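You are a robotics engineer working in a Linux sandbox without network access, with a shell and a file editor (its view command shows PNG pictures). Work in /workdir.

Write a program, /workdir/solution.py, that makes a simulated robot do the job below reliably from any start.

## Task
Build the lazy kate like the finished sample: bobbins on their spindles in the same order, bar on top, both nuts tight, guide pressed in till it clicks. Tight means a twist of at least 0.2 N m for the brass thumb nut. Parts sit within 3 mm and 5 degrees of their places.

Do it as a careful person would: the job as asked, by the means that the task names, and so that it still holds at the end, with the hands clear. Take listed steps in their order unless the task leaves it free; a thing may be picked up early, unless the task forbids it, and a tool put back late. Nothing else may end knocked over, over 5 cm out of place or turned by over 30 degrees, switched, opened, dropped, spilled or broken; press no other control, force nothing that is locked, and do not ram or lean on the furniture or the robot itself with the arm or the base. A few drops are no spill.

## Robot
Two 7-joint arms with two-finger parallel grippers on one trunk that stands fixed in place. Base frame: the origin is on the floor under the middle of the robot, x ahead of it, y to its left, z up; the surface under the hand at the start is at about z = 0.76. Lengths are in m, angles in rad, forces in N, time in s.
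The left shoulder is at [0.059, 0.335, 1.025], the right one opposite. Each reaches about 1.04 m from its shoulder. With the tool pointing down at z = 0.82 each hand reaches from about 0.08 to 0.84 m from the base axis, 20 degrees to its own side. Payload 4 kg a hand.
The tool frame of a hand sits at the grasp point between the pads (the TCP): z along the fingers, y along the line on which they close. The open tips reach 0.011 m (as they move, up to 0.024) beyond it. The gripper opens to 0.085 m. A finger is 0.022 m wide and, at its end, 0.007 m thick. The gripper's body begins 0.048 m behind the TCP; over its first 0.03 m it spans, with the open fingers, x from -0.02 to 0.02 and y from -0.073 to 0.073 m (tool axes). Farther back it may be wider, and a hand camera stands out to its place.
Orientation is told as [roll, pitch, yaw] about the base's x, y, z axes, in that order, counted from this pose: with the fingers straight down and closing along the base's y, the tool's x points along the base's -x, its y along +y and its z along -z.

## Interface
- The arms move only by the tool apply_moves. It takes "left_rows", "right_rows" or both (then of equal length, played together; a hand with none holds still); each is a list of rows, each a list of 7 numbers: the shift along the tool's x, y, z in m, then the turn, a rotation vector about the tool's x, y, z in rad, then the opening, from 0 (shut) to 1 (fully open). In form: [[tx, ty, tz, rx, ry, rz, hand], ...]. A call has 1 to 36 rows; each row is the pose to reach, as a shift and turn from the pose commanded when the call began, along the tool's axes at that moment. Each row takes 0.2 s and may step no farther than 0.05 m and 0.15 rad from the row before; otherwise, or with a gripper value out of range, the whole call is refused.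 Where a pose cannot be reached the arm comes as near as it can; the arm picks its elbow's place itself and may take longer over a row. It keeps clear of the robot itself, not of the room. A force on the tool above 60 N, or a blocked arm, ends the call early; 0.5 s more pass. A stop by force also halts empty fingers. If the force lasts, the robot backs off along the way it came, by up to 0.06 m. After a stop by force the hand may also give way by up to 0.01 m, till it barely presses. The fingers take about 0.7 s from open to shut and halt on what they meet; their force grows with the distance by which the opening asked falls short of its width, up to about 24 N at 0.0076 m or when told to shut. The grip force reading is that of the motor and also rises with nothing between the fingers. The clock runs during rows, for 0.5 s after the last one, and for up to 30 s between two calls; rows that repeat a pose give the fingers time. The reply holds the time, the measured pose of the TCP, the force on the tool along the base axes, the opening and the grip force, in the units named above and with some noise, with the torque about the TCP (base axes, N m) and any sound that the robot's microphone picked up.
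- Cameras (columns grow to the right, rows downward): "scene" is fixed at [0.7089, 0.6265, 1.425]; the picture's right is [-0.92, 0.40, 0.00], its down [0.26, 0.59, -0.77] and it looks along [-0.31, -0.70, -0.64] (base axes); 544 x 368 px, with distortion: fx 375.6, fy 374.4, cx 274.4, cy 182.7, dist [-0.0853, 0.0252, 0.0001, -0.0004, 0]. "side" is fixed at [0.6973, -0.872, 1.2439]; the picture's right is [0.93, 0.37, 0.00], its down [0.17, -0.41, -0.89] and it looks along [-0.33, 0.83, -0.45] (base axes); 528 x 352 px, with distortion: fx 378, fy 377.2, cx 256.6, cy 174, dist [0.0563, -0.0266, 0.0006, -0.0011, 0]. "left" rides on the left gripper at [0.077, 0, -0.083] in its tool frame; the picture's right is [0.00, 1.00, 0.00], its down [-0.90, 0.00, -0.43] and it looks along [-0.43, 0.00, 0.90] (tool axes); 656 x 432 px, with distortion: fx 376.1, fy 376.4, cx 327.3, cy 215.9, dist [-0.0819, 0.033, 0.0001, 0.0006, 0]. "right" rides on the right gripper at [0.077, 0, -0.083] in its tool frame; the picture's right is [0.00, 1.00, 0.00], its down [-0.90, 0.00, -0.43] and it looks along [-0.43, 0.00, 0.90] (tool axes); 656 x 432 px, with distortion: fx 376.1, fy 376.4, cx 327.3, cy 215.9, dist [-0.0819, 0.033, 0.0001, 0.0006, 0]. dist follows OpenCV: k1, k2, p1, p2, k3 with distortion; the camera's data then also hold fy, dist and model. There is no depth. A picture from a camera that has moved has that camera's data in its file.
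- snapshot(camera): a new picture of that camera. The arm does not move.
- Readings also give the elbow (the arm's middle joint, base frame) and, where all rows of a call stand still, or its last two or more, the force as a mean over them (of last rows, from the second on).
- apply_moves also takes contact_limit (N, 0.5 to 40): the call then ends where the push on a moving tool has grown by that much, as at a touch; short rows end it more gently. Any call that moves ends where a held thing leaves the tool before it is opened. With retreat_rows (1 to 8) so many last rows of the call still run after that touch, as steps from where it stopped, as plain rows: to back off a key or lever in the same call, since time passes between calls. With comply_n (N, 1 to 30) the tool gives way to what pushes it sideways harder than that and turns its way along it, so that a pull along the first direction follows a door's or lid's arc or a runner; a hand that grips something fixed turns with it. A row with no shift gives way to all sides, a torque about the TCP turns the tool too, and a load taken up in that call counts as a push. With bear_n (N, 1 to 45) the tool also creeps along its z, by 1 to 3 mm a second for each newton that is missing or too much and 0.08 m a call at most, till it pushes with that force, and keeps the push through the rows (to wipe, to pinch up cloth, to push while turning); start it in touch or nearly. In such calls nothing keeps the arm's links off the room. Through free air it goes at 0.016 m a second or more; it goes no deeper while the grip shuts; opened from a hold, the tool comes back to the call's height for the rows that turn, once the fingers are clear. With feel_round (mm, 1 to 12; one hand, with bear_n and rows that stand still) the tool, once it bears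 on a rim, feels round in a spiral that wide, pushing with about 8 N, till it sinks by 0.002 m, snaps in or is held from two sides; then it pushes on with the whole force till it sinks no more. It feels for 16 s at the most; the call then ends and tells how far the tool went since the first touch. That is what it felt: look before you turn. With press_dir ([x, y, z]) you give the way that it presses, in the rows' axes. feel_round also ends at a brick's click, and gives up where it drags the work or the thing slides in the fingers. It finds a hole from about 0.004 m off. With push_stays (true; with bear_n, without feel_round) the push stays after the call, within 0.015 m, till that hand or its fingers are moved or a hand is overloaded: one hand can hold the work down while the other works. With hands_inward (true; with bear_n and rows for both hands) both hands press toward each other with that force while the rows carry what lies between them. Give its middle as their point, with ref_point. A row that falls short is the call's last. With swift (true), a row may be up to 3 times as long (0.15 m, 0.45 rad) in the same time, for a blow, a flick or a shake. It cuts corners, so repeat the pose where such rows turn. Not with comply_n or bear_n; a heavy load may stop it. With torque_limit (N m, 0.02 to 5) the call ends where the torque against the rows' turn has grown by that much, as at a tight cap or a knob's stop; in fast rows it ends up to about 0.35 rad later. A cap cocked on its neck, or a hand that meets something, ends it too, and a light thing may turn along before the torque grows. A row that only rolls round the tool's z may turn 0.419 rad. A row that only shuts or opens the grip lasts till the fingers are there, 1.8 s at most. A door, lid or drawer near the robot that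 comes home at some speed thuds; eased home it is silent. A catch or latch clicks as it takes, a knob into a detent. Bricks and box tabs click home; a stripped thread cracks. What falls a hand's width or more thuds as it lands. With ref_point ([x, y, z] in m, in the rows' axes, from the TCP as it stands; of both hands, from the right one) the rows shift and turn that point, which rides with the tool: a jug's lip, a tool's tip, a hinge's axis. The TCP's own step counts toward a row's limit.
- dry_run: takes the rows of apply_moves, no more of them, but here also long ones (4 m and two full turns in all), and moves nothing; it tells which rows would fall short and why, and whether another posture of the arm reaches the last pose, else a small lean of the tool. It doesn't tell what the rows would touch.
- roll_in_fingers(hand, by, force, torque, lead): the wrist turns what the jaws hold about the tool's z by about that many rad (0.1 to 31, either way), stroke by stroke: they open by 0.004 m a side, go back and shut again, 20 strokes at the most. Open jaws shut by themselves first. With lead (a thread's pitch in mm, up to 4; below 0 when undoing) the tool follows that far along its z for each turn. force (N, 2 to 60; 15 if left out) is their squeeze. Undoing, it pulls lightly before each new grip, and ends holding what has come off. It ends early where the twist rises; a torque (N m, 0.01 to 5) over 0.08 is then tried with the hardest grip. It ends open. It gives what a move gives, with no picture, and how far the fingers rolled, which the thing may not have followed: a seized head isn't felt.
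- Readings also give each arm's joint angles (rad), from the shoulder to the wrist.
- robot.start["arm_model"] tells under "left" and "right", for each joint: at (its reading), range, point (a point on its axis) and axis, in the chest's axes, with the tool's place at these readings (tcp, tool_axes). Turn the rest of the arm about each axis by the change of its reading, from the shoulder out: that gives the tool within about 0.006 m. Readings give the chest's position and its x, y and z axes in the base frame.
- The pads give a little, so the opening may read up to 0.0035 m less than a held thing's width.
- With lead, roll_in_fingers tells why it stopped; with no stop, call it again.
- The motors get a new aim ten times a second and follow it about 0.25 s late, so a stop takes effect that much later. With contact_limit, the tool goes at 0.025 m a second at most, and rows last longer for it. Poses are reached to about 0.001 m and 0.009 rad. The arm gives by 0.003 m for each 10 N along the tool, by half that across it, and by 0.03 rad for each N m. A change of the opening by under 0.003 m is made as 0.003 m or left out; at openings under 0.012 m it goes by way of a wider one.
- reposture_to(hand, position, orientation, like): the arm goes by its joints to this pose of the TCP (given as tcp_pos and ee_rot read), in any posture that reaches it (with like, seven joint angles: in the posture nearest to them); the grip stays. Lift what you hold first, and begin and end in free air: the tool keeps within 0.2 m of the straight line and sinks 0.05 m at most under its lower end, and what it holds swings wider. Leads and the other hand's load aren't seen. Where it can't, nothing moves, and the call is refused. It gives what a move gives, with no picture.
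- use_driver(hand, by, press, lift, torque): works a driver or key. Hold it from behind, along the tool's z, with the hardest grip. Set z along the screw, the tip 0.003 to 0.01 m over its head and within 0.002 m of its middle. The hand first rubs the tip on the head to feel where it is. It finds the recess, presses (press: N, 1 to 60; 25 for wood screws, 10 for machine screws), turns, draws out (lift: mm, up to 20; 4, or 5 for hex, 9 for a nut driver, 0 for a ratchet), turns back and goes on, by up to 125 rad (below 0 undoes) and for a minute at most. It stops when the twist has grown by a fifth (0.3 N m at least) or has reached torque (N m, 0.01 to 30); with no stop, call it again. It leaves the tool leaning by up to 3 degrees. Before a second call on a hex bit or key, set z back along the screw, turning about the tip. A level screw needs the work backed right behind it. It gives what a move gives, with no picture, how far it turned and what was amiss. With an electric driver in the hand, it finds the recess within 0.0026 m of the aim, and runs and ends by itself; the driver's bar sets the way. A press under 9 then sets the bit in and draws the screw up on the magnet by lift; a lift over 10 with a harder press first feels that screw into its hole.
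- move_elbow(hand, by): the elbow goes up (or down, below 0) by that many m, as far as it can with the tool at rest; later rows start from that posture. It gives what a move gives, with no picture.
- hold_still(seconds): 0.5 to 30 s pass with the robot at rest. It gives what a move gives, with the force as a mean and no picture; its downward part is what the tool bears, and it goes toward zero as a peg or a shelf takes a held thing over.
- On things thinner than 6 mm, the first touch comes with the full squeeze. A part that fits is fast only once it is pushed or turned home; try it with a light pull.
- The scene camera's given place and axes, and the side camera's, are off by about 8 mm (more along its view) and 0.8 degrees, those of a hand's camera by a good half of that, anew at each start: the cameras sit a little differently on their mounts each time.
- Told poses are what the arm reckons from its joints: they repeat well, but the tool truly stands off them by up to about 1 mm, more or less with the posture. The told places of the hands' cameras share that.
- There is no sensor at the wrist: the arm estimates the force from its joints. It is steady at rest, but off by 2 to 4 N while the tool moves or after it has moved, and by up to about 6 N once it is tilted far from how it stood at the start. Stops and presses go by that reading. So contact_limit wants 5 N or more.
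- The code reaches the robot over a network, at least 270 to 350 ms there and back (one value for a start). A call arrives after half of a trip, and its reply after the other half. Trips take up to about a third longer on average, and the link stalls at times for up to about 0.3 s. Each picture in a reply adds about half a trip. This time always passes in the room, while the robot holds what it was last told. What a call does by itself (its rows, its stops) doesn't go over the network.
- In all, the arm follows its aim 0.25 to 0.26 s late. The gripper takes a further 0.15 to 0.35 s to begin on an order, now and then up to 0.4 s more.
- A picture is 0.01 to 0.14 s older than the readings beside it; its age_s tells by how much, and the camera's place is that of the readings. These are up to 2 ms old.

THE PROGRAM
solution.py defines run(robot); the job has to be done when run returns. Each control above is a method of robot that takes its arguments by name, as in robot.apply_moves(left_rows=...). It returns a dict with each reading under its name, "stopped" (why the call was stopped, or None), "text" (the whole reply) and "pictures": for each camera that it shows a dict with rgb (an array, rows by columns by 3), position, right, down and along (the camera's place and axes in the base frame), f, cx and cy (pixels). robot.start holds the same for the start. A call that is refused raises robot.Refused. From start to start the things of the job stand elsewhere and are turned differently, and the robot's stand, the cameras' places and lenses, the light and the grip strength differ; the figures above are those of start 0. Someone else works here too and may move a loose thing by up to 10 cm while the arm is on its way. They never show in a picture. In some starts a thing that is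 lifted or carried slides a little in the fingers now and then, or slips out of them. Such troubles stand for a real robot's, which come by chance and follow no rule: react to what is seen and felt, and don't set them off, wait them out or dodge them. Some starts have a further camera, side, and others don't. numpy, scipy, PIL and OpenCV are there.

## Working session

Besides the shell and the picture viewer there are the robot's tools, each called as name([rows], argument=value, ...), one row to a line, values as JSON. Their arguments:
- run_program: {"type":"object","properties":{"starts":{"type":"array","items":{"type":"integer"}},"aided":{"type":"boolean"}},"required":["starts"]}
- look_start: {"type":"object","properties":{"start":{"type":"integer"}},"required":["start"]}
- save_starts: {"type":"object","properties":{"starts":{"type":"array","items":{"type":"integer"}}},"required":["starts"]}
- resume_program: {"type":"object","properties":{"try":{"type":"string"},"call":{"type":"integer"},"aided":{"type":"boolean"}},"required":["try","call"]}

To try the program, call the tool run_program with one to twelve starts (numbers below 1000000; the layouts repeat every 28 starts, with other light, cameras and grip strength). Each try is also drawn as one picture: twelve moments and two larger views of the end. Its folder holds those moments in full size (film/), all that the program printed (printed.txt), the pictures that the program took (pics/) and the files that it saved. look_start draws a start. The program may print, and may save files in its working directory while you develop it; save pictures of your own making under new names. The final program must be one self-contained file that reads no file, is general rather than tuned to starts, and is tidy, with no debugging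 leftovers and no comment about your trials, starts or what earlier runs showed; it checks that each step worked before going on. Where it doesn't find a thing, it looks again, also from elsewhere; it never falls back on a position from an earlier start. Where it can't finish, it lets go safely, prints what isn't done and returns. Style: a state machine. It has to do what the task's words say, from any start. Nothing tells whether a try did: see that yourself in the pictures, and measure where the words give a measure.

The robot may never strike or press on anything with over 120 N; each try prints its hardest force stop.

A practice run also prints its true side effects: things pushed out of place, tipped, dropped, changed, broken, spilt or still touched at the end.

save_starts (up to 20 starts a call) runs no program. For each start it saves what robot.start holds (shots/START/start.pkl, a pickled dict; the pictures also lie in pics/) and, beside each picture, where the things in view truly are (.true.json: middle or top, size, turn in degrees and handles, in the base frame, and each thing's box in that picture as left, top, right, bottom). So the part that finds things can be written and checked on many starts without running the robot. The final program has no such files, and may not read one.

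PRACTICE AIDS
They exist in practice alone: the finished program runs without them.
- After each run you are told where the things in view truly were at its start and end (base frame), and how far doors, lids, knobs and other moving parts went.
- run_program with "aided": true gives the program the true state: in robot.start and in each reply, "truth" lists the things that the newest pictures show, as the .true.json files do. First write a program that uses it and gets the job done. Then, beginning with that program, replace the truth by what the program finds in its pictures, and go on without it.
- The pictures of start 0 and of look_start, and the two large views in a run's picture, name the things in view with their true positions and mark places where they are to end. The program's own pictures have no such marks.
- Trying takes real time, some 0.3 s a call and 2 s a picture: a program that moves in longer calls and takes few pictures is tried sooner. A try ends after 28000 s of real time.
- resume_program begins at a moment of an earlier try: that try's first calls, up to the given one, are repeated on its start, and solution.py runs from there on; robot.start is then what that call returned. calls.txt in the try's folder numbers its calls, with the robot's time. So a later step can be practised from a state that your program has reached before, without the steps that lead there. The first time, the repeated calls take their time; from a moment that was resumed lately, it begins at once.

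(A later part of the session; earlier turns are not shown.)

```bash
cd /workdir; cat dev/p6_bench.py
```

```text
# ---------------------------------------------------------------- what stands where

Resting = namedtuple("Resting", "height outline_heights axes freedom")
FLAT, UNEVEN, ASKEW = on_table(height=0.0007), on_table(height=0.003, lean=0.03), on_table(height=0.008, lean=0.15)
LEAST_SHARE = {"sample": 0.45, "stand": 0.5, "bobbin": 0.6, "bar": 0.55, "spindle": 0.6, "nut": 0.55, "guide": 0.5}
HOLDERS = {"spindle": "stand", "guide": "stand", "bobbin": "spindle"}


def lying(radius):
    return Resting(radius, [radius], LYING, UNEVEN)


def on_board(*restings):
    return [Resting(height + BOARD, np.add(outline, BOARD), *rest) for height, outline, *rest in restings]


LAID_OUT = {
    "sample": [Resting(BOARD, [BOARD], UPRIGHT, FLAT)],
    "stand": [Resting(STAND, [STAND], UPRIGHT, FLAT)],
    "bobbin": [Resting(0.049, [0.098], UPRIGHT, FLAT)],
    "bar": [Resting(0.007, [0.014], UPRIGHT, FLAT)],
    "spindle": [Resting(0.080, [0.153], UPRIGHT, on_table(height=0.001, lean=0.015))],
    "nut": [Resting(0.008, [0.016], UPRIGHT, FLAT), Resting(0.008, [0.012], TURNED_OVER, FLAT)],
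    "guide": [*[Resting(height, [height + 0.028], UPRIGHT, on_table(height=0.007, lean=0.05))
                for height in (0.028, 0.044)], lying(0.0095), Resting(0.028, [0.04], TURNED_OVER, FLAT)],
}
FALLEN = {
    "bobbin": [lying(0.026), *on_board(lying(0.026), *LAID_OUT["bobbin"]),
               Resting(0.042, [0.032, 0.052], turn([0.0, 1.2, 0.0]), ASKEW)],
    "bar": [Resting(0.013, [0.026], LYING, ASKEW), Resting(0.015, [0.01, 0.024], turn([0.0, 0.8, 0.0]), ASKEW),
            Resting(0.027, [0.019, 0.034, 0.049], turn([0.16, 0.0, 0.0]), ASKEW),
            *on_board(*LAID_OUT["bar"], Resting(0.013, [0.026], LYING, UNEVEN))],
    "spindle": [lying(0.005), *on_board(lying(0.005)),
                Resting(0.023, [0.01, 0.023, 0.036], turn([0.0, 1.31, 0.0]), ASKEW)],
    "nut": [lying(0.0133), *on_board(*LAID_OUT["nut"], lying(0.0133))],
    "guide": [*on_board(lying(0.0095), Resting(0.028, [0.056], UPRIGHT, UNEVEN)),
              *[Resting(0.023, [0.016, 0.032], turn([0.0, lean, 0.0]), ASKEW) for lean in (1.0, 2.15)]],
}


class Seat:
    """A place on the base and the part that belongs there."""

    def __init__(self, name, kind, place):
        self.name, self.kind, self.home = name, kind, np.array(place, float)
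        self.thread = None
        self.tried = self.filled = False
        self.fast = kind not in ("nut", "guide")
        self.setbacks, self.bumps, self.turned = 0, 0, 0.0
        self.failed_plans = []

    def untried(self, ranking, count=6):
        """The first few plans that are unlike those that have failed here."""
        def is_new(plan):
            return all(plan.arm is not old.arm or norm(plan.grasp.p - old.grasp.p) > 0.015
                       or norm(turn_of(plan.grasp.R @ old.grasp.R.T)) > 0.18 for old in self.failed_plans)

        return itertools.islice(filter(is_new, (plan for _, plan in ranking)), count)

    def travel_left(self, ahead=0.0):
        """How far a nut stands above the bar, once it has been turned further by that angle."""
        return NUT_TRAVEL * max(0.0, 1 - (self.turned + ahead) / THREAD_ANGLE) if self.kind == "nut" else 0.0

    @property
    def place(self):
        return Pose(self.home + self.travel_left() * UP, UPRIGHT)


def is_possible(thing, others, depth):
    """Whether the thing rests on something and reaches no deeper into anything but what it is stuck in or on."""
    points = thing.surface(0.01)
    if any(other.kind == thing.kind and other.distance(thing.pose.p) < 0.002 for other in others):
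        return False
    gaps = [(other.kind, other.distance(points).min()) for other in others]
    holder = HOLDERS.get(thing.kind) if is_upright(thing.pose) else None
    return (min([points[:, 2].min() - TABLE, *[gap for _, gap in gaps]]) < depth + 0.005
            and all(gap > -depth for kind, gap in gaps if kind != holder))


def best_nearby(thing, views, others, freedom):
    """The best of many quick fits from places round the thing's own, turned every way if it is short and lies."""
    clearest = [view for view, _ in sorted(outlines(thing, views, others), key=lambda pair: -len(pair[1].points))[:4]]
    spin, count = (1.1, 42) if thing.radius < 0.04 and not is_upright(thing.pose) else (0.0, 20)
    starts = [Pose(thing.pose.p + 0.013 * np.sqrt(k / count) * heading(2.4 * k), turn(k * spin * UP) @ thing.pose.R)
              for k in range(count)]
    fits = [fit(thing.at(start), clearest, others, freedom, (8, 4, 2)) for start in starts]
    return thing.at(max(fits, key=lambda result: result.share).pose)


def fit_at_rest(thing, views, others, freedom):
    """The fit from this start; a guide that lies is tried end for end too, as its body looks alike both ways."""
    result = fit(thing, views, others, freedom, (6, 4, 3, 2) if is_upright(thing.pose) else (10, 6, 4, 3, 2))
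    if thing.kind != "guide" or is_upright(thing.pose) or result.share < 0.4:
        return result
    turned = thing.at(turned_about(result.pose, to_world(result.pose, 0.008 * UP), np.pi * UP))
    return max(result, fit(turned, views, others, freedom, (6, 4, 3, 2)), key=lambda option: option.share)


def search(kind, restings, wanted, views, known, area, hints=(), doubted=(), thread=None, closely=0):
    """Up to the wanted number of things of this kind that the views bear out, the clearest first."""
    fits, found = [], []
    for resting in restings if wanted else ():
        pose = Pose((TABLE + resting.height) * UP, resting.axes)
        model = Thing(kind, pose, None if is_upright(pose) else fallen_shape(kind, thread))
        poses = candidates(model, np.add(resting.outline_heights, TABLE), views, known, area, 50)
        alike = [hint for hint in hints if abs(hint.p[2] - pose.p[2]) + 0.01 * abs(hint.R[2, 2] - pose.R[2, 2]) < 0.005]
        starts = (model.at(pose) for pose in alike + poses if is_possible(model.at(pose), known, 0.009))
        starts = list(itertools.islice(starts, len(alike) + wanted + 8))
        for start in starts + [best_nearby(start, views, known, resting.freedom) for start in starts[:closely]]:
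            result = fit_at_rest(start, views, known, resting.freedom)
            doubts = sum(part.kind == kind and part.distance(result.pose.p) < 0.008 for part in doubted)
            margin = result.share - LEAST_SHARE[kind] - 0.15 * doubts
            if margin > 0 and result.witnesses >= 2:
                fits.append(((margin + 0.1) * min(result.witnesses, 6), model.at(result.pose)))
    for _, thing in sorted(fits, key=lambda pair: -pair[0]):
        if len(found) < wanted and is_possible(thing, known + found, 0.004):
            found.append(thing)
    return found


class Bench:
    """What is known of the things on the table."""

    def __init__(self):
        self.base = None
        self.fixtures, self.loose, self.doubted = [], [], []
        sides = ("right", "middle", "left")
        self.seats = [*[Seat(f"{side} spindle", "spindle", (0, y, 0.054)) for side, y in zip(sides, SLOTS)],
                      *[Seat(f"{side} bobbin", "bobbin", (0, y, 0.049)) for side, y in zip(sides, SLOTS)],
                      Seat("top bar", "bar", (0, 0, POST + 0.007)),
                      *[Seat(f"{side} nut", "nut", (0, y, POST + 0.022)) for side, y in zip(sides[::2], STUDS)],
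                      Seat("thread guide", "guide", (-GUIDE_AHEAD, 0, 0.012))]

    def pose_of(self, seat):
        return compose(self.base.pose, seat.place)

    def things(self, without=None):
        built = [Thing(seat.kind, self.pose_of(seat)) for seat in self.seats if seat.filled and seat is not without]
        return [thing for thing in [self.base, *self.fixtures, *self.loose, *built] if thing and thing is not without]

    @property
    def edge(self):
        return self.base.pose.p[0] - TABLE_AHEAD

    def free_spots(self, things):
        """A few places on the table with room between them and the things."""
        offsets = itertools.product((-0.17, -0.145, -0.12, -0.09, -0.06), np.arange(-0.4, 0.5, 0.025), [0.01 - BOARD])
        spots = self.base.pose.p + np.array(list(offsets))
        room = np.min([spots[:, 0] - self.edge - 0.02, *[thing.distance(spots) for thing in things]], axis=0)
        chosen = []
        for spot in spots[np.argsort(0.04 * norm(spots - self.base.pose.p) - np.minimum(room, 0.07))]:
            if len(chosen) < 6 and all(norm(spot - other) > 0.08 for other in chosen):
                chosen.append(spot)
        return chosen

    def off_the_edge(self, arm, tool):
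        """The tool pose, shifted to a free spot if the held part could topple off the table from there."""
        part, things = compose(tool, arm.held.pose), self.things()
        points = np.vstack([gripper_points(FULL_OPENING), arm.held.surface(0.01)])
        for spot in self.free_spots(things) if part.p[0] < self.edge + 0.08 else ():
            moved = shifted(tool, at_height(spot - part.p, 0.0))
            if spot[0] > self.edge + 0.08 and arm.strain(moved) < np.inf and clearance(points, [moved], things) > 0.008:
                return moved
        return tool

    def ways_to_fill(self, seat, arms):
        """Plans that bring a part to the seat; else that turn it over, clear its neighbours away or draw it out."""
        parts, place = self.parts_for(seat), self.pose_of(seat)
        if not parts:
            raise StepFailed("the part was not found")
        for part in parts:
            part.room_wanted = 0.004 * seat.bumps
        direct = [plan_transfers(arms, part, place, self.things(part)) for part in parts]
        yield from seat.untried(heapq.merge(*direct, key=lambda pair: pair[0]), 6 * len(parts))
        for part in parts:
            others = self.things(part)
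            yield from seat.untried(plan_detours(arms, part, place, others, self.free_spots(others), self.edge))
        points = np.vstack([part.surface(0.01) for part in parts])
        room = [Thing("room", Pose(part.pose.p, UPRIGHT), [rod(0.12, (-0.1, 0.1))]) for part in parts]
        for gap, part in by_cost((part.distance(points).min() - 0.7 * (part.surface(0.01)[:, 2].max() - TABLE), part)
                                 for part in self.loose if part not in parts):
            others = self.things(part)
            if gap < 0.02:
                layings = plan_layings(arms, part, others, self.free_spots(others + room), self.edge)
                yield from seat.untried((cost, plan) for cost, (plan, _) in layings)
        for part in parts:
            if part.kind in ("bar", "nut") or not is_upright(part.pose):
                yield from seat.untried(plan_drags(arms, part, self.things(part), self.edge))

    def open_seats(self, kind):
        return [seat for seat in self.seats if seat.kind == kind and not seat.filled]

    def fit_base(self, views, extras, freedom, reaches=(8, 4, 2, 2)):
        """Fits the base together with all that is built on it."""
        built = [solid.moved(seat.place.p) for seat in self.seats if seat.filled for solid in SHAPES[seat.kind]]
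        whole = Thing("base", self.base.pose, self.base.solids + built)
        return fit(whole, views, self.fixtures + self.loose + extras, freedom, reaches)

    def glimpse_base(self, view, extras, freedom):
        """Where one view has the base, if it shows enough of it near its known place."""
        for reaches, least_share in (((5, 3, 2), 0.6), ((12, 7, 3, 2), 0.65)):
            seen = self.fit_base([view], extras, freedom, reaches)
            if seen.share > least_share and seen.points >= 40:
                return seen.pose
        return None

    def find_base(self, views):
        level = TABLE + BOARD
        poses = candidates(Thing("base", Pose(level * UP, UPRIGHT)), [level], views, [], WORK_AREA, 4)
        shares = [max(result.share * min(1.0, result.points / 120) for result in fit_singly(Thing("base", pose), views))
                  for pose in poses]
        if max(shares, default=0.0) < 0.5:
            raise StepFailed("the base was not found")
        self.base = Thing("base", poses[np.argmax(shares)])

    def follow_base(self, views):
        """Brings the base's place up to date; it may have been nudged or moved."""
        if self.fit_base(views, [], FLAT).share < 0.5:
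            self.find_base(views)
        self.base.pose = self.fit_base(views, [], FLAT).pose

    def shows_part_on(self, seat, views, extras=()):
        place = self.pose_of(seat)
        result = fit(Thing(seat.kind, place), views, [*self.things(seat), *extras],
                     on_table(0.002, 0.01, 0.003, 0.02), (8, 4, 2, 2))
        return result.share > 0.45 and norm(result.pose.p - place.p) < 0.0045

    def take_stock(self, views):
        """Finds the sample, the spindle stand and every part that is not on the base yet, fallen ones last."""
        before, self.fixtures, self.loose = self.fixtures + self.loose, [], []
        area = (self.edge + np.array([-0.01, 0.435]), WORK_AREA[1])
        for kind in ("sample", "stand"):
            old = [thing for thing in before if thing.kind == kind]
            hints = [thing.pose for thing in old]
            self.fixtures += search(kind, LAID_OUT[kind], 1, views, self.things(), area, hints) or old
        for kind in FALLEN:
            hints = [thing.pose for thing in before if thing.kind == kind]
            hints += [compose(stand.pose, Pose(np.array([0, y, 0.048]), UPRIGHT))
                      for stand in self.fixtures if (stand.kind, kind) == ("stand", "spindle") for y in STAND_SLOTS]
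            self.loose += search(kind, LAID_OUT[kind], len(self.open_seats(kind)), views, self.things(), area,
                                 hints, self.doubted)
        self.tell_threads(views)
        for seat in self.seats:
            rivals = [seat] if seat.kind == "bobbin" else self.open_seats(seat.kind)
            if not seat.filled and len(self.parts_for(seat)) < len(rivals):
                self.loose += self.find_fallen(seat, views, area)
                self.tell_threads(views)

    def find_fallen(self, seat, views, area):
        """The part for this seat, however it lies; a bobbin may also have dropped on to another spindle."""
        if seat.kind == "bobbin":
            for other in self.open_seats("bobbin"):
                bobbin = Thing("bobbin", self.pose_of(other))
                if self.shows_part_on(other, views) and is_possible(bobbin, self.things(), 0.004):
                    return [bobbin]
            if seat.thread is None:
                return []
        return search(seat.kind, LAID_OUT[seat.kind] + FALLEN[seat.kind], 1, views, self.things(), area,
                      doubted=self.doubted, thread=seat.thread, closely=3)

    def tell_threads(self, views):
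        """Notes the colours of the loose bobbins and of those in the sample."""
        for part in self.loose:
            if part.kind == "bobbin":
                part.thread = thread_colour(part.pose, views, self.things(part))
        for seat, sample in itertools.product(self.open_seats("bobbin"), self.fixtures):
            if sample.kind == "sample" and seat.thread is None:
                rest = Thing("sample", sample.pose, sample.solids[:-len(SLOTS)])
                beside = [Thing("bobbin", compose(sample.pose, other.place))
                          for other in self.seats if other.kind == "bobbin" and other is not seat]
                seat.thread = thread_colour(compose(sample.pose, seat.place), views,
                                            self.things(sample) + [rest] + beside)

    def parts_for(self, seat):
        """The loose parts that would do for the seat; a bobbin has to match the sample's."""
        parts = [part for part in self.loose if part.kind == seat.kind]
        if seat.kind != "bobbin":
            return parts
        seats = [other for other in self.seats if other.kind == "bobbin"]
        if any(other.thread is None for other in seats):
            return []
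        return [part for part in parts if part.thread is not None
                and min(seats, key=lambda other: norm(other.thread - part.thread)) is seat]


# ---------------------------------------------------------------- parts in the hand

def between_pads(kind, in_hand):
    """The pose in the hand once the pads have centred and squared the part."""
    axis = long_axis(kind, in_hand)
    return Pose(in_hand.p * [1, 0, 1], turn_onto(axis, axis * [1, 0, 1]) @ in_hand.R)


def pad_point(tool, kind):
    return to_world(tool, [0.0, 0.0, finger_reach(GRIP_WIDTH[kind]) - 0.015])


def in_fingers(tool, part):
    """Spread of the ways in which a held part may be off: it can slide and swing between the pads."""
    shifts, turns = tool.R * [0.003, 0.001, 0.003], tool.R * [0.01, 0.06, 0.01]
    lever = part.pose.p - pad_point(tool, part.kind)
    return np.block([[shifts, np.cross(turns.T, lever).T], [np.zeros((3, 3)), turns]])


def knowledge(part, freedom, eye, others):
    """What a view from this eye tells about the ways in which the part may be off."""
    pixel = 1 / 376
    outline = outline_of(part, eye, others, pixel)
    points = to_world(part.pose, outline.points)
    effect = np.hstack([outline.outward, np.cross(points - part.pose.p, outline.outward)]) @ freedom
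    effect /= 3 * pixel * norm(points - eye)[:, None]
    return effect.T @ effect


def plan_watch(observer, tool, part, target, eyes, things):
    """Poses for the free hand, first those that leave least doubt about the lower end of the part in the other."""
    freedom, points = in_fingers(tool, part), gripper_points(FULL_OPENING)
    known = np.eye(6) + sum(knowledge(part, freedom, eye, things) for eye in eyes)
    end = freedom[:3] + np.cross(freedom[3:].T, (lowest_point(part) - part.pose.p[2]) * UP).T
    options = []
    for azimuth, tilt, distance in itertools.product(ALL_ROUND, (0.7, 0.95, 1.2), (0.28, 0.35)):
        pose = view_pose(target, azimuth, tilt, distance)
        eye = to_world(pose, CAMERA_PLACE)
        is_new = all(norm(unit(eye - target) - unit(used - target)) > 0.4 for used in eyes)
        if is_new and observer.strain(pose) < 2.0 and clearance(points, [pose], things + [part]) > 0.03:
            gain = knowledge(part, freedom, eye, things)
            doubt = np.sqrt(np.trace(end @ np.linalg.solve(known + gain, end.T)))
            options.append((2000 * doubt + observer.strain(pose), pose))
    return [pose for _, pose in sorted(options, key=lambda pair: pair[0])]


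def fit_held(part, tool, views, others):
    """Fits the held part; it counts as having slid or swung far in the fingers only if that fits clearly better."""
    best = first = fit(part, views, others, in_fingers(tool, part), (8, 4, 2, 2))
    pivot, least_share = pad_point(tool, part.kind), first.share + (0.06 if part.kind == "spindle" else 0.2)
    swings = (0.0, 0.12, -0.12, 0.28, -0.28) + (0.44, -0.44, 0.6, -0.6, 0.76, -0.76) * bool(first.share < 0.4)
    for drop, swing in itertools.product((0.0, 0.007, 0.014, 0.021, -0.007), swings):
        if best.share > 0.93 or least_share > 1:
            break
        start = part.at(turned_about(shifted(part.pose, -drop * UP), pivot, swing * tool.R[:, 1]))
        result = fit(start, views, others, in_fingers(tool, start), (8, 4, 2, 2))
        if result.share > max(best.share, least_share) and result.share * result.points > first.share * first.points:
            best = result
    return best
```

```bash
cd /workdir; cat dev/p7_task.py
```

```text
# ---------------------------------------------------------------- the job

TIGHT, MOST_TWIST, PRESSING_FORCE, DRAGGING_FORCE = 0.2, 0.5, 30, 6
LEAST_DEPTH = {"spindle": 0.006, "bobbin": 0.012, "bar": 0.011, "nut": 0.004, "guide": 0.006}
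SPINDLE_GIVE = 0.005
MOST_SETBACKS = 6


class BadHold(StepFailed):
    """The part has to be taken anew."""


class Builder:
    """The state machine: each state is a method that returns the next one."""

    def __init__(self, robot):
        self.robot = robot
        self.arms = [Arm(robot, "left"), Arm(robot, "right")]
        self.bench = Bench()
        self.sweeps, self.fresh_views, self.doubts = 0, [], []
        self.seat = self.bench.seats[0]
        self.plan = self.trouble = None
        self.nut = self.stroke = None
        self.base_seen = False
        self.retries = self.misses = self.resisted = 0

    def run(self):
        state = self.get_ready
        while state:
            try:
                state = state()
            except (StepFailed, self.robot.Refused, ValueError) as trouble:
                print(f"{self.seat.name}: {trouble}")
                self.trouble = trouble
                self.seat.setbacks += 1
                state = None if self.seat.setbacks > MOST_SETBACKS + 2 else self.recover
        undone = [seat.name for seat in self.bench.seats if not (seat.filled and seat.fast)]
        print("; ".join(["Not done: " + ", ".join(undone) if undone else "The lazy kate is built", *self.doubts]))

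    # -------- helpers

    def other(self, arm):
        return self.arms[1 - self.arms.index(arm)]

    def obstacles(self, arm):
        other = self.other(arm)
        return self.bench.things() + [other.gripper, other.wrist] + ([other.load] if other.held else [])

    def try_going(self, arm, goal):
        """Goes to the goal if there is a clear way that the arm can follow."""
        if norm(goal.p - arm.aim.p) + norm(turn_of(goal.R @ arm.aim.R.T)) < 0.005:
            return True
        route = plan_carry(arm, goal, self.bench.things(), self.bench.edge) if arm.held else []
        if not (route and arm.can_follow(route)):
            route = plan_route(arm, goal, self.obstacles(arm), max(arm.width, arm.opening))
            if not (route and arm.can_follow(route)):
                return False
        arm.travel(route)
        arm.keep_elbow_up()
        return True

    def go(self, arm, goal):
        self.park(self.other(arm))
        if not self.try_going(arm, goal):
            self.park(arm)
            if not self.try_going(arm, goal):
                raise StepFailed(f"there is no clear way for the {arm.name} hand")

    def park(self, arm):
        """Withdraws a hand to its ready pose and posture, if need be once the other has made way."""
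        other = self.other(arm)
        if norm(arm.ready.p - arm.aim.p) < 0.02 and not arm.is_contorted:
            return
        if not (self.try_going(arm, arm.ready)
                or (not other.held and self.try_going(other, other.ready) and self.try_going(arm, arm.ready))):
            arm.rise(max(0.0, 1.15 - arm.aim.p[2]))
            arm.reposture()
        elif arm.is_contorted:
            arm.reposture()

    def look_from(self, arm, poses):
        if not self.other(arm).held:
            self.park(self.other(arm))
        arm.opening = FULL_OPENING
        return [arm.look() for pose in poses if self.try_going(arm, arm.within_reach(pose, 0.02))]

    def sweep(self, middle, distances, zigzag):
        """Views from above, at these distances to each side of the middle, each time from other places."""
        shift = 0.04 * heading(2.4 * self.sweeps)[:2] * (self.sweeps > 1)
        self.sweeps += 1
        views = []
        for arm in self.arms[::-1]:
            stops = [np.array([*(middle + shift + [zigzag * (-1) ** (i + self.sweeps), arm.side * distance]), TABLE])
                     for i, distance in enumerate(distances)]
            views += self.look_from(arm, [view_pose(stop, 0.0, 0.52, 0.41, 0.0) for stop in stops])
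        return views

    def look_round_base(self, arm):
        middle = self.bench.base.pose.p - [0.016, 0.0, 0.0]
        ahead = bearing(middle - arm.shoulder)
        angles = ((0.9, 0.6, 0.17), (0.0, 0.35, 0.3), (-0.9, 0.6, 0.17), (0.0, 0.8, 0.0))
        return self.look_from(arm, [view_pose(middle, ahead + aside, tilt, 0.32, lead) for aside, tilt, lead in angles])

    def own_view(self):
        """The working hand's view, which also tells where the base stands for this hand."""
        arm, view = self.arm, self.arm.look()
        seen = self.bench.glimpse_base(view, [arm.load] if arm.held else [], on_table(0.002, 0.006, 0.0007))
        self.base_seen = seen is not None
        if seen:
            self.bench.base.pose = seen
        return view

    def side_view(self):
        """The free hand's view, tied to where the working hand has the base."""
        arm, view = self.arm, self.other(self.arm).look()
        seen = self.bench.glimpse_base(view, [arm.gripper] + ([arm.load] if arm.held else []),
                                       on_table(0.003, 0.01, 0.0015, 0.003))
        if seen:
            view.told, view.slack = compose(compose(self.bench.base.pose, inverse(seen)), view.told), 0.0003
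            self.base_seen = True
        return view

    def seated_pose(self):
        """Where the working hand has to be for the held part to sit on its seat."""
        arm, bench = self.arm, self.bench
        seated = plan_seating(arm, arm.held.kind, arm.held.pose, bench.pose_of(self.seat), bench.things(), arm.aim)[1]
        if seated is None:
            raise BadHold("the part cannot be seated as it is held")
        return seated

    def in_view(self):
        """The tool pose above the seat at which the held part stands out against the table."""
        height = ENTRY[self.seat.kind] + (0.045 if self.seat.kind == "spindle" else SLIDE)
        return self.arm.within_reach(shifted(self.seated_pose(), height * UP))

    def locate_held(self):
        """Measures how the part sits in the fingers, as seen by its own hand and by the free one from some sides."""
        arm, observer, part = self.arm, self.other(self.arm), self.arm.load
        things, target = self.bench.things() + [arm.gripper], (part.pose.p + self.bench.pose_of(self.seat).p) / 2
        wrists = [arm.wrist, arm.wrist.at(self.seated_pose())]
        views, observer.opening = [self.own_view()], FULL_OPENING
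        if part.kind == "spindle":
            part, views = Thing("spindle", part.pose, HANGING_SPINDLE), []
        for looks in range(3):
            poses = plan_watch(observer, arm.pose, part, target, [view.camera.p for view in views], things + wrists)
            if any(self.try_going(observer, pose) for pose in poses[:12]):
                views.append(self.side_view())
            if looks:
                result = fit_held(part, arm.pose, views, things)
                if self.base_seen and result.share > 0.55 and result.witnesses >= 2:
                    break
        if not self.base_seen:
            raise StepFailed("the base is not where it was")
        if result.share < 0.45:
            raise BadHold("the part is not in the fingers as it was taken")
        arm.held.pose = compose(inverse(arm.pose), result.pose)

    def round_nut(self, angle, ahead=0.0):
        """The tool pose on the nut at that angle of the stroke, once the nut has been turned further by ahead."""
        return shifted(turned_about(self.stroke[0], self.nut.pose.p, -angle * UP), self.seat.travel_left(ahead) * UP)

    def twist(self, begin, end, step, limit):
        """Turns the nut through a part of the stroke and lets go; tells whether it resisted with that torque."""
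        def angle():
            return wrap(bearing(self.stroke[0].R[:, 1]) - bearing(arm.pose.R[:, 1]) - 1.5) + 1.5

        def steps(first, last, size):
            return np.linspace(first, last, int(abs(last - first) / size + 0.99) + 1)[1:]

        arm, seat = self.arm, self.seat
        arm.travel([self.round_nut(a) for a in steps(angle(), begin, STROKE_STEP)] or [self.round_nut(begin)])
        self.close_on("nut")
        resisted = arm.play([self.round_nut(a, a - begin) for a in steps(begin, end, step)], torque_limit=limit)
        seat.turned += angle() - begin
        arm.grip(release_opening("nut"))
        return resisted

    def close_on(self, kind):
        self.arm.grip(0.0)
        if not (-0.01 if kind == "bobbin" else -0.005) < self.arm.width - GRIP_WIDTH[kind] < 0.004:
            raise StepFailed(f"the fingers did not close on the {kind}")

    # -------- states

    def get_ready(self):
        for arm in self.arms:
            arm.move(Pose(at_height(arm.aim.p, max(1.12, arm.aim.p[2])), arm.aim.R))
            arm.reposture()
        return self.find_base

    def find_base(self):
        self.bench.find_base(self.sweep(np.array([0.66, 0.0]), (0.2, 0.07) if self.sweeps else (0.1,), 0.0))
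        return self.calibrate

    def calibrate(self):
        for arm in self.arms:
            views = self.look_round_base(arm)
            result = calibrate(arm.mount_error, self.bench.base, views)
            if result.share < 0.6 or result.witnesses < 3:
                arm.mount_error[:], self.bench.base = 0.0, None
                raise StepFailed(f"the {arm.name} camera could not be tied to the base")
            self.bench.base.pose = result.pose
            self.fresh_views += views
        return self.survey

    def survey(self):
        views = self.fresh_views or self.look_round_base(self.arm)
        self.fresh_views = []
        views += self.sweep(self.bench.base.pose.p[:2] + [-0.09, 0.04], (0.41, 0.29, 0.17, 0.05), 0.05)
        self.bench.follow_base(views)
        if self.seat.tried:
            self.seat.filled = self.bench.shows_part_on(self.seat, views)
        self.bench.take_stock(views)
        return self.choose

    def choose(self):
        bench = self.bench
        unfinished = [seat for seat in bench.seats if not (seat.filled and seat.fast)]
        if not unfinished:
            return self.finish
        self.seat, self.plan = unfinished[0], None
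        if self.seat.filled:
            return self.reach_nut if self.seat.kind == "nut" else self.press_on_top
        self.seat.turned = 0.0
        for arm in (self.arm, self.other(self.arm), self.arm):
            self.park(arm)
        for plan in bench.ways_to_fill(self.seat, self.arms):
            arm = plan.arm
            above = [arm.within_reach(Pose(at_height(pose.p, 1.0), pose.R), 0.01) for pose in (plan.grasp, plan.goal)]
            way = [*by_way_of(arm, arm.aim, above[0]), plan.grasp, *by_way_of(arm, *above), plan.goal]
            if (plan_route(arm, drawn_up(plan.grasp, APPROACH), self.obstacles(arm), plan.opening)
                    and arm.can_follow(along_route(way, 0.1, 0.3))):
                self.plan, self.arm = plan, arm
                return self.approach
        self.seat.failed_plans = []
        raise StepFailed("the part cannot be reached")

    def approach(self):
        """Goes above the part and corrects the plan by what the hand sees from there."""
        arm, plan, part = self.arm, self.plan, self.plan.part
        arm.opening = plan.opening
        self.go(arm, drawn_up(plan.grasp, APPROACH))
        is_round = part.kind != "bar" and is_upright(part.pose)
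        freedom = on_table(0.003, 0.001 if is_round else 0.03, 0.0005, 0.003)
        result = fit(part, [arm.look()], self.bench.things(part), freedom, (10, 5, 3, 2))
        if result.share < (0.5 if is_upright(part.pose) else 0.35):
            self.bench.doubted.append(part)
            raise StepFailed("the part is not where it was")
        change = compose(result.pose, inverse(part.pose))
        grasp, part.pose = compose(change, plan.grasp), result.pose
        goal = compose(change, plan.goal) if plan.purpose == "drag" else plan.goal
        self.plan = plan._replace(grasp=grasp, part_pose=compose(change, plan.part_pose), goal=goal)
        arm.settle(drawn_up(grasp, APPROACH), grasp.p)
        return self.drag if plan.purpose == "drag" else self.pick

    def pick(self):
        arm, plan, part = self.arm, self.plan, self.plan.part
        if arm.move(plan.grasp, 0.01, contact_limit=8) and norm(arm.pose.p - plan.grasp.p) > 0.003:
            self.seat.bumps += 1
            raise StepFailed("the fingers met something on the way down")
        self.bench.doubted.append(part)
        self.close_on(part.kind)
        arm.held = Thing(part.kind, between_pads(part.kind, compose(inverse(arm.pose), plan.part_pose)))
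        self.bench.doubted.remove(part)
        self.bench.loose.remove(part)
        self.retries = self.misses = self.seat.bumps = 0
        arm.play([shifted(arm.aim, z * UP) for z in (0.003, 0.008, 0.014)])
        return self.set_down if plan.purpose == "lay" else self.carry

    def set_down(self):
        """Lays the part on the table, to be taken anew."""
        arm, plan = self.arm, self.plan
        self.go(arm, shifted(plan.goal, 0.015 * UP))
        arm.move(plan.goal, 0.003, contact_limit=7)
        self.bench.loose.append(arm.load)
        arm.held = None
        arm.grip(plan.opening)
        arm.rise(0.05)
        self.seat.setbacks += 0.5
        return self.survey if self.seat.setbacks <= MOST_SETBACKS else self.finish

    def drag(self):
        """Draws a part that cannot be grasped into the open; a bar on its side tips flat on the way."""
        arm, plan = self.arm, self.plan
        arm.move(plan.grasp, 0.004, contact_limit=7)
        arm.bear_down(DRAGGING_FORCE)
        arm.move(shifted(arm.aim, plan.goal.p - plan.grasp.p), 0.0015, bear_n=DRAGGING_FORCE, press_dir=arm.downward)
        arm.rise(0.05)
        self.seat.setbacks += 1
        return self.survey if self.seat.setbacks <= MOST_SETBACKS else self.finish

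    def carry(self):
        self.seat.tried = True
        self.go(self.arm, self.in_view())
        return self.line_up

    def line_up(self):
        arm, kind = self.arm, self.seat.kind
        self.locate_held()
        if norm(turn_of(self.in_view().R @ arm.pose.R.T)) > 0.08:
            self.misses += 1
            if self.misses > 4:
                raise BadHold("the part does not keep its place in the fingers")
            return self.carry
        seated = self.seated_pose()
        hover = shifted(seated, (ENTRY[kind] + HOVER) * UP)
        hovering = arm.held.at(compose(hover, arm.held.pose))
        if not arm.can_follow(along_route([arm.aim, hover, shifted(seated, -0.005 * UP)], 0.02, 0.1)):
            self.park(self.other(arm))
        arm.settle(hover, at_height(hovering.pose.p, lowest_point(hovering)))
        self.plan = self.plan._replace(goal=seated)
        return self.insert

    def insert(self):
        arm, kind, seated = self.arm, self.seat.kind, self.plan.goal
        rise = release_rise(kind, seated, self.bench.things())[0] - 0.002 * (kind == "nut")

        def is_on():
            return ENTRY[kind] - (arm.pose.p[2] - seated.p[2]) > least_depth

        arm.heard, least_depth = "", LEAST_DEPTH[kind]
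        arm.move(shifted(seated, rise * UP), 0.004, contact_limit=7)
        if not is_on():
            arm.bear_down(10, feel_round=4)
            if is_on():
                arm.move(Pose(at_height(arm.aim.p, seated.p[2] + rise), arm.aim.R), 0.004, contact_limit=7)
            least_depth += SPINDLE_GIVE * (kind == "spindle")
        if not is_on():
            arm.travel(between(arm.aim, self.in_view(), 0.006, 0.05))
            self.misses += 1
            if self.misses > 2:
                raise StepFailed("the part does not go on")
            return self.line_up
        return self.press if kind == "guide" and seated.R[2, 2] < -0.35 else self.release

    def press(self):
        self.arm.bear_down(PRESSING_FORCE)
        self.arm.bear_down(2)
        self.seat.fast = "snap" in self.arm.heard or "click" in self.arm.heard
        return self.release

    def release(self):
        arm = self.arm
        arm.held = None
        arm.grip(release_opening(self.seat.kind))
        arm.rise(0.06)
        return self.check

    def check(self):
        bench, seat = self.bench, self.seat
        if not (bench.shows_part_on(seat, [self.own_view(), self.side_view()], [self.arm.gripper])
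                or bench.shows_part_on(seat, self.look_round_base(self.arm))):
            raise StepFailed("the part does not sit in its place")
        seat.filled = True
        return self.choose

    def press_on_top(self):
        """Presses a guide that stands in its hole but has not clicked with the shut fingertips."""
        arm, top = self.arm, to_world(self.bench.pose_of(self.seat), [0.0, 0.0, 0.028])
        on_top = touching(top, bearing(top - arm.shoulder) / 2, 0.6)
        self.seat.setbacks += 1
        if self.seat.setbacks > MOST_SETBACKS:
            return self.finish
        arm.opening = 0.0
        self.go(arm, shifted(on_top, 0.04 * UP))
        arm.move(on_top, 0.004, contact_limit=7)
        return self.press

    def reach_nut(self):
        """Brings the hand that has most room for turning round the nut, centred by its own camera."""
        bench, seat = self.bench, self.seat
        nut = Thing("nut", bench.pose_of(seat))
        home = nut.at(shifted(nut.pose, -seat.travel_left() * UP))
        arm, stroke = max([(arm, plan_stroke(arm, home, bench.things(seat))) for arm in self.arms],
                          key=lambda pair: len(pair[1]))
        if len(stroke) < 3:
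            raise StepFailed("there is no room to turn the nut")
        self.arm, self.resisted = arm, 0
        self.park(arm)
        arm.opening = release_opening("nut")
        self.go(arm, shifted(stroke[len(stroke) // 2], 0.05 * UP))
        seen = fit(nut, [arm.look()], bench.things(seat), on_table(0.002, 0.001), (8, 4, 2, 2))
        if seen.share < 0.5:
            raise StepFailed("the nut is not on its stud")
        shift = at_height(seen.pose.p - nut.pose.p, 0.0)
        self.nut, self.stroke = home.at(shifted(home.pose, shift)), [shifted(pose, shift) for pose in stroke]
        middle = self.round_nut(STROKE_STEP * (len(stroke) // 2))
        arm.settle(shifted(middle, 0.02 * UP), self.nut.pose.p)
        arm.move(middle, 0.01)
        return self.turn_nut

    def turn_nut(self):
        """One stroke; once the nut is down, the fingers slip on it with all the twist that they can give."""
        span = STROKE_STEP * (len(self.stroke) - 1)
        begin = 0.0 if self.seat.turned < THREAD_ANGLE else max(0.0, span / 2 - 0.6)
        self.twist(begin, span - begin, STROKE_STEP, MOST_TWIST)
        return self.try_nut if self.seat.turned > THREAD_ANGLE else self.turn_nut

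    def try_nut(self):
        """The nut counts as tight once it has twice withstood a short, slow turn with the twist that is asked for."""
        seat, middle = self.seat, STROKE_STEP * (len(self.stroke) - 1) / 2
        self.resisted += self.twist(middle - 0.14, middle + 0.14, 0.04, TIGHT)
        if self.resisted < 2 and seat.turned < THREAD_ANGLE + 4 * np.pi:
            return self.turn_nut
        self.arm.rise(0.05)
        if self.resisted < 2:
            if not self.bench.shows_part_on(seat, self.look_round_base(self.arm)):
                seat.turned = 0.0
                raise StepFailed("the nut has not come down on the bar")
            self.doubts.append(f"the twist of the {seat.name} could not be felt")
        seat.fast = True
        return self.choose

    def recover(self):
        """Frees the hands and picks the way to go on."""
        for arm in self.arms:
            arm.aim = arm.pose
            if not arm.held and arm.opening < arm.width + 0.003:
                arm.grip(min(FULL_OPENING, arm.width + 0.012))
        given_up = self.seat.setbacks > MOST_SETBACKS
        if self.arm.held:
            self.retries += 1
            is_stuck = given_up or self.retries > 2 or self.plan.purpose == "lay" or isinstance(self.trouble, BadHold)
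            return self.put_back if is_stuck else self.find_again
        if self.plan:
            self.seat.failed_plans.append(self.plan)
        self.park(self.arm)
        return self.finish if given_up else self.survey if self.bench.base else self.find_base

    def find_again(self):
        """With the part still in the hand and out of the way, the free hand looks for the base."""
        self.go(self.arm, shifted(self.plan.grasp, 0.04 * UP))
        self.bench.follow_base(self.look_round_base(self.other(self.arm)))
        return self.carry

    def put_back(self):
        """Puts the part down where it came from, or farther from the table's edge."""
        arm = self.arm
        place = compose(self.plan.part_pose, inverse(arm.held.pose))
        if arm.strain(place) == np.inf or place.R[2, 2] > -0.3:
            place = self.plan.grasp
        place = self.bench.off_the_edge(arm, place)
        self.go(arm, shifted(place, 0.04 * UP))
        if arm.move(place, 0.004, contact_limit=7) and arm.pose.p[2] > place.p[2] + 0.015:
            arm.bear_down(10, feel_round=4)
        arm.held = None
        return self.recover

    def finish(self):
        for arm in self.arms:
            self.park(arm)
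        return None


def run(robot):
    Builder(robot).run()
```

```bash
cd /workdir; cat dev/z_log.py; cat tmp/chaos.py; cat dev/lg.sh; cat tmp/ed.py
```

```text
# ================================================================ development logging (not in the final file)
import pickle, time, traceback
np.set_printoptions(precision=4, suppress=True, linewidth=220)
DEV = dict(n=0, truth={}, b=None, t=0.0, calls=0)
LOGF = open('log.txt', 'w')


def log(*a):
    print('[%d %.0fs]' % (DEV['calls'], DEV['t']), *a, file=LOGF); LOGF.flush()


def mm(v):
    return '(' + ','.join('%.1f' % x for x in np.asarray(v) * 1000) + ')'


NAMES = dict(base='lazy kate base', sample='finished sample', stand='spindle stand', spindle='wooden spindle', bobbin='bobbin', bar='top bar', nut='thumb nut', guide='thread guide')


def true_of(kind, p, T=None):
    c = [t for t in (T if T is not None else DEV.get('last') or []) if NAMES[kind] in t['name']]
    return min(c, key=lambda t: norm(np.array(t['centre']) - p)) if c else None


def vs(thing, T=None):
    t = true_of(thing.kind, thing.pose.p, T)
    if not t: return 'no truth'
    p = thing.pose.p
    if thing.kind in ('base', 'sample'): p = at_height(to_world(thing.pose, [-0.0215, 0, 0]), t['centre'][2])
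    if thing.kind == 'stand': p = p - 0.016 * UP
    return 'err%s tilt %s/%.1f' % (mm(p - t['centre']), t.get('tilt'), np.degrees(np.arccos(min(1, abs(thing.pose.R[2, 2])))))


class Spy:
    def __init__(self, robot): self._r = robot
    def __getattr__(self, name):
        f = getattr(self._r, name)
        if name in ('start', 'Refused'): return f
        def call(**kw):
            out = f(**kw); DEV['calls'] += 1; DEV['t'] = out.get('t', DEV['t'])
            if name == 'snapshot':
                DEV['last'] = out.get('truth'); DEV['pic'] = out['pictures'][kw['camera']]
                DEV.setdefault('all', []).extend(out.get('truth') or [])
            elif name == 'dry_run':
                if 'fall short' in out['text']: log('   dry', out['text'][:5], out['text'].split('(', 1)[1][:90].replace(' (1 is at the shoulder)', ''))
            else:
                h = 'left' if 'left_rows' in kw or kw.get('hand') == 'left' else 'right'
                opts = {k: v for k, v in kw.items() if 'rows' not in k and k not in ('position', 'orientation', 'like', 'press_dir')}
                if out['stopped'] or out.get('heard') or 'out of reach' in out['text'] or name in ('move_elbow', 'reposture_to') and DEV['calls'] > 5 or 'bear_n' in kw or DEV.get('verbose'):
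                    log('   call' if name == 'apply_moves' else '   ' + name, h, opts, 'p', out[h + '_tcp_pos'], 'F', out[h + '_contact_force'], 'M', out[h + '_moment'], 'w', out[h + '_gripper_width'], (str(out['stopped'])[:18] + str(out['stopped'])[28:60] if out['stopped'] else '') + '', out.get('heard') or '', 'SHORT ' + out['text'].split('as the arm can:')[-1][:90] if 'out of reach' in out['text'] else '', out[h + '_joint angles'] if 'out of reach' in out['text'] else '')
            return out
        return call


_look = Arm.look
def look(self):
    v = _look(self); b = DEV['b']
    things = [(t.kind, tuple(t.pose)) for t in b.bench.things()]
    pickle.dump(dict(pic=dict(DEV['pic']), cam=self.name, truth=DEV['last'], read={k: x for k, x in self.reading.items() if k != 'pictures'}, err=self.mount_error.copy(), things=things,
                     arms={a.name: (tuple(a.pose), a.width, a.held and (a.held.kind, tuple(a.held.pose))) for a in b.arms}), open('snap%03d_%s_%s.pkl' % (DEV['n'], self.name, DEV['state']), 'wb'))
    v.n = DEV['n']; DEV['n'] += 1
    return v
Arm.look = look

_fit = fit
def fit(thing, views, others, freedom, reaches=(5, 3, 2)):
    r = _fit(thing, views, others, freedom, reaches)
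    if DEV['state'] not in ('survey', 'find_base', 'calibrate') and not DEV.get('quiet') and (thing.kind != 'base' or r.share < 0.6 or r.points < 40 or norm(r.pose.p - thing.pose.p) > 0.003):
        log('   ' + DEV['state'], thing.kind, [v.n for v in views], 'share %.2f n%d' % (r.share, r.points), 'moved', mm(r.pose.p - thing.pose.p), vs(thing.at(r.pose), DEV.get('all', [])[::-1][:25]))
    return r

_fit_held = fit_held
def fit_held(part, tool, views, others):
    DEV['quiet'] = True; r = _fit_held(part, tool, views, others); DEV['quiet'] = False
    log('   held', part.kind, [v.n for v in views], 'share %.2f n%d' % (r.share, r.points), 'moved', mm((r.pose.p - part.pose.p)), 'rot', (turn_of(r.pose.R @ part.pose.R.T) @ tool.R).round(3).tolist(), vs(part.at(r.pose)))
    return r

_calibrate = calibrate
def calibrate(e, base, views):
    r = _calibrate(e, base, views); log('   calib', len(views), 'share %.2f' % r.share, e, vs(base.at(r.pose), DEV.get('all', [])[::-1])); return r


class Dumper(pickle.Pickler):
    def persistent_id(self, o):
        if isinstance(o, Spy): return 'robot'
        if isinstance(o, type) and globals().get(o.__name__) is o and o.__module__ == __name__: return o.__name__
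        if isinstance(o, Exception): return 'none'


def restore(b, path):
    class Loader(pickle.Unpickler):
        def persistent_load(self, k): return b.robot if k == 'robot' else None if k == 'none' else globals()[k]
    b.__dict__.update(Loader(open(path, 'rb')).load()); name = path.rsplit('/', 1)[1][10:-4]
    DEV['calls'] = int(path.rsplit('/', 1)[1][5:9]); b.get_ready = getattr(b, name)


def wrap_state(name):
    f = getattr(Builder, name)
    def g(self):
        DEV['state'] = name; DEV['b'] = self; t0 = time.process_time()
        if name in ('choose', 'carry', 'line_up', 'recover', 'insert', 'reach_nut', 'press'):
            for a in self.arms: a.reading = {k: v for k, v in a.reading.items() if k != 'pictures'}
            Dumper(open('state%04d_%s.pkl' % (DEV['calls'], name), 'wb')).dump({k: v for k, v in self.__dict__.items() if not callable(v) or k == 'robot'})
        if name == 'survey' and not self.fresh_views: DEV['all'] = []
        if name not in ('release', 'choose', 'carry', 'line_up', 'check', 'approach', 'pick', 'insert', 'turn_nut', 'try_nut'): log(name.upper(), self.seat.name)
        try:
            nxt = f(self)
        except (StepFailed, self.robot.Refused, ValueError) as e:
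            if isinstance(e, ValueError): log(traceback.format_exc())
            log('!! FAILED', name, repr(e)[:200]); raise
        if name == 'survey':
            log('    stock', ' | '.join('%s %s' % (t.kind[:3], vs(t, DEV['all'][::-1])[3:].split(' ')[0] + ('' if is_upright(t.pose) else ' LYING')) for t in [self.bench.base] + self.bench.fixtures + self.bench.loose), [len(self.bench.parts_for(s)) for s in self.bench.seats[3:6]])
        if name == 'choose' and nxt == self.approach:
            p = self.plan; log('   plan', self.seat.name, p.arm.name, ('%s %s to %s' % (p.purpose.upper(), p.part.kind, p.goal.p)) * (p.purpose != 'seat'), 'from', p.part.pose.p, 'tilt %.2f az %.2f roll %.2f -> %.2f %.2f' % (np.arcsin(p.grasp.R[2, 0]), bearing(p.grasp.R[:, 0]), p.grasp.R[2, 1], np.arctan2(p.goal.R[2, 0], -p.goal.R[2, 2]), bearing(np.cross(UP, p.goal.R[:, 1]))))
        if name == 'try_nut': log('   try_nut turned %.1f resisted %d ->' % (self.seat.turned, self.resisted), nxt.__name__, 'span', len(self.stroke), 'yaw', (true_of('nut', self.nut.pose.p) or {}).get('yaw'))
        if name == 'insert': log('   insert ->', nxt.__name__, 'left %.1f' % (1000 * (self.arm.pose.p[2] - self.plan.goal.p[2])))
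        if time.process_time() - t0 > 12: log('   cpu %.0f' % (time.process_time() - t0))
        return nxt
    g.__name__ = name
    setattr(Builder, name, g)
for _n in STATES: wrap_state(_n)


def run(robot):
    DEV['state'] = ''
    try:
        b = Builder(Spy(robot)); DEV['b'] = b
        if 'prepare' in globals(): prepare(b)
        b.run()
        log('END', [s.name for s in b.bench.seats if not (s.filled and s.fast)])
    except Exception:
        log(traceback.format_exc())
    print('.' * 10)

import random
CH = dict(done=set(), rng=None, f=open('chaos.txt', 'w'))
MOST_SETBACKS = 5
def clog(*a):
    print('[%d]' % DEV['calls'], *a, file=CH['f']); CH['f'].flush(); log('  CHAOS', *a)

_carry = Builder.carry
def carry(self):
    arm = self.arm
    if CH['rng'] is None: CH['rng'] = random.Random(int(1e6 * abs(self.bench.base.pose.p[1])) + SEED)
    if self.seat.name not in CH['done']:
        CH['done'].add(self.seat.name)
        if CH['rng'].random() < SHARE:
            DEV['state'] = 'carry'; self.seat.tried = True
            self.park(self.other(arm))
            route = plan_carry(arm, self.in_view(), self.bench.things(), self.bench.edge)
            if route and arm.can_follow(route):
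                k = min(len(route) - 1, int(len(route) * CH['rng'].uniform(0.1, 1.1)))
                if k > 20: arm.play(route[:k - 10]); route = route[k - 10:]; k = 10
                route = (route + [route[-1]] * 4)[:k + 5]
                rows = arm.rows(route); kind = arm.held.kind
                for r in rows[max(0, k - 2):]: r[6] = min(1.0, (GRIP_WIDTH[kind] + 0.016) / FULL_OPENING)
                part = arm.held.at(compose(route[k], arm.held.pose))
                arm.reading = self.robot.apply_moves(**{arm.name + '_rows': rows}); arm.held = None; arm.opening = rows[-1][6] * FULL_OPENING
                clog('DROP', self.seat.name, 'at', (part.pose.p - self.bench.base.pose.p).round(3)[:2], 'h %.3f' % (lowest_point(part) - TABLE))
                self.seat.setbacks -= 1
                raise StepFailed('chaos drop')
    return _carry(self)
carry.__name__ = 'carry'; Builder.carry = carry

def true_pose(kind, t, views, others):
    c, tilt, yaw = np.array(t['centre']), np.radians(t['tilt']), np.radians(t['yaw'])
    ways = [turn((yaw + a) * UP) @ turn(np.eye(3)[ax] * tilt) for a in (0, np.pi / 2, np.pi, -np.pi / 2) for ax in ((0, 1) if kind == 'bar' else (0,))]
    rs = [_fit(Thing(kind, Pose(c, R)), views, others, on_table(0.001, 0.1, 0.001, 0.02), (5, 3, 2)) for R in ways]
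    best = max(range(len(rs)), key=lambda i: rs[i].share + (0.05 if i % 2 == 0 and kind != 'bar' else 0))
    return Pose(c, rs[best].pose.R), rs[best].share

_take_stock = Bench.take_stock
def take_stock(self, views):
    _take_stock(self, views)
    T = []
    for t in DEV.get('all', [])[::-1]:
        kind = next((k for k in GRIP_WIDTH if NAMES[k] in t['name']), None)
        if kind and not any(o['name'] == t['name'] and norm(np.subtract(o['centre'], t['centre'])) < 0.006 for _, o in T): T.append((kind, t))
    if not T: return
    T = [(k, t) for k, t in T if not any(s.filled and s.kind == k and norm(self.pose_of(s).p - t['centre']) < 0.01 for s in self.seats)]
    CH['n'] = CH.get('n', 0) + 1
    pickle.dump(dict(snaps=[v.n for v in views], truth=T, loose=[(t.kind, tuple(t.pose)) for t in self.loose], fixed=[(t.kind, tuple(t.pose)) for t in self.things() if t not in self.loose],
                     threads=[s.thread for s in self.seats[3:6]], filled=[s.filled for s in self.seats]), open('stock%02d.pkl' % CH['n'], 'wb'))
    def same(part, k, t): return part.kind == k and norm(part.pose.p - t['centre']) < 0.005 and (abs(np.degrees(np.arccos(np.clip(part.pose.R[2, 2], -1, 1))) - t['tilt']) < 15 or k not in ('nut', 'guide'))
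    def tell(t): return '%s %s z%.3f tilt %d' % (t['name'], (np.array(t['centre']) - self.base.pose.p).round(3)[:2], t['centre'][2] - TABLE, t['tilt'])
    for part in list(self.loose):
        if not any(same(part, k, t) for k, t in T):
            clog('  FALSE', part.kind, (part.pose.p - self.base.pose.p).round(3))
    for k, t in T:
        if not any(same(part, k, t) for part in self.loose):
            share = 0
            clog('  MISS', CH['n'], tell(t), 'share %.2f' % share)
            if False:
                part = Thing(k, pose); part.thread = thread_colour(pose, views, self.things()) if k == 'bobbin' else None
                part.told = True; self.loose.append(part)
        elif k == DEV['b'].seat.kind and t['tilt'] > 10: clog('  found', CH['n'], tell(t))
Bench.take_stock = take_stock

_fit2 = fit
def fit(thing, views, others, freedom, reaches=(5, 3, 2)):
    r = _fit2(thing, views, others, freedom, reaches)
    if DEV['state'] == 'pick' and getattr(thing, 'told', False) and r.share < 0.5: return r._replace(pose=thing.pose, share=0.5)
    return r

_finish = Builder.finish
def finish(self):
    left = [s for s in self.bench.seats if not (s.filled and s.fast)]
    if left:
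        clog('GIVEN UP', self.seat.name, self.trouble)
        gone = [self.seat] + [s for s in left if s.kind == 'bobbin' and self.seat.kind == 'spindle' and s.home[1] == self.seat.home[1]] + [s for s in left if s.kind == 'nut' and self.seat.kind == 'bar']
        for s in gone: s.filled = s.fast = True; s.tried = False; s.home = s.home + [0.0, 5.0, 0.0]
        self.sweeps += 1
        return self.survey
    return _finish(self)
finish.__name__ = 'finish'; Builder.finish = finish

_reach_nut = Builder.reach_nut
def reach_nut(self):
    if SKIP_NUTS:
        self.seat.fast = True
        return self.choose
    return _reach_nut(self)
reach_nut.__name__ = 'reach_nut'; Builder.reach_nut = reach_nut
SEED, SHARE, SKIP_NUTS = 2, 0.5, True
#!/bin/bash
# lg.sh run from-pattern [lines]
f=$(ls -d /workdir/runs/*$1 | tail -1)/log.txt
grep -m1 -A${3:-40} -e "$2" $f | sed -e 's/the force on the tool changed//; s/ tilt 0\/0\.[0-9]//; s/  */ /g; s/stopped in row/row/; s/ M \[[^]]*\]//' | cut -c1-${4:-190}
def sub(path, old, new, count=1):
    path = '/workdir/dev/' + path
    s = open(path).read()
    assert old in s, (path, old[:70])
    open(path, 'w').write(s.replace(old, new, count))
def between_marks(path, a, b, new):
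    path = '/workdir/dev/' + path
    s = open(path).read(); i = s.index(a); j = s.index(b, i) if b else len(s)
    open(path, 'w').write(s[:i] + new + s[j:])
```

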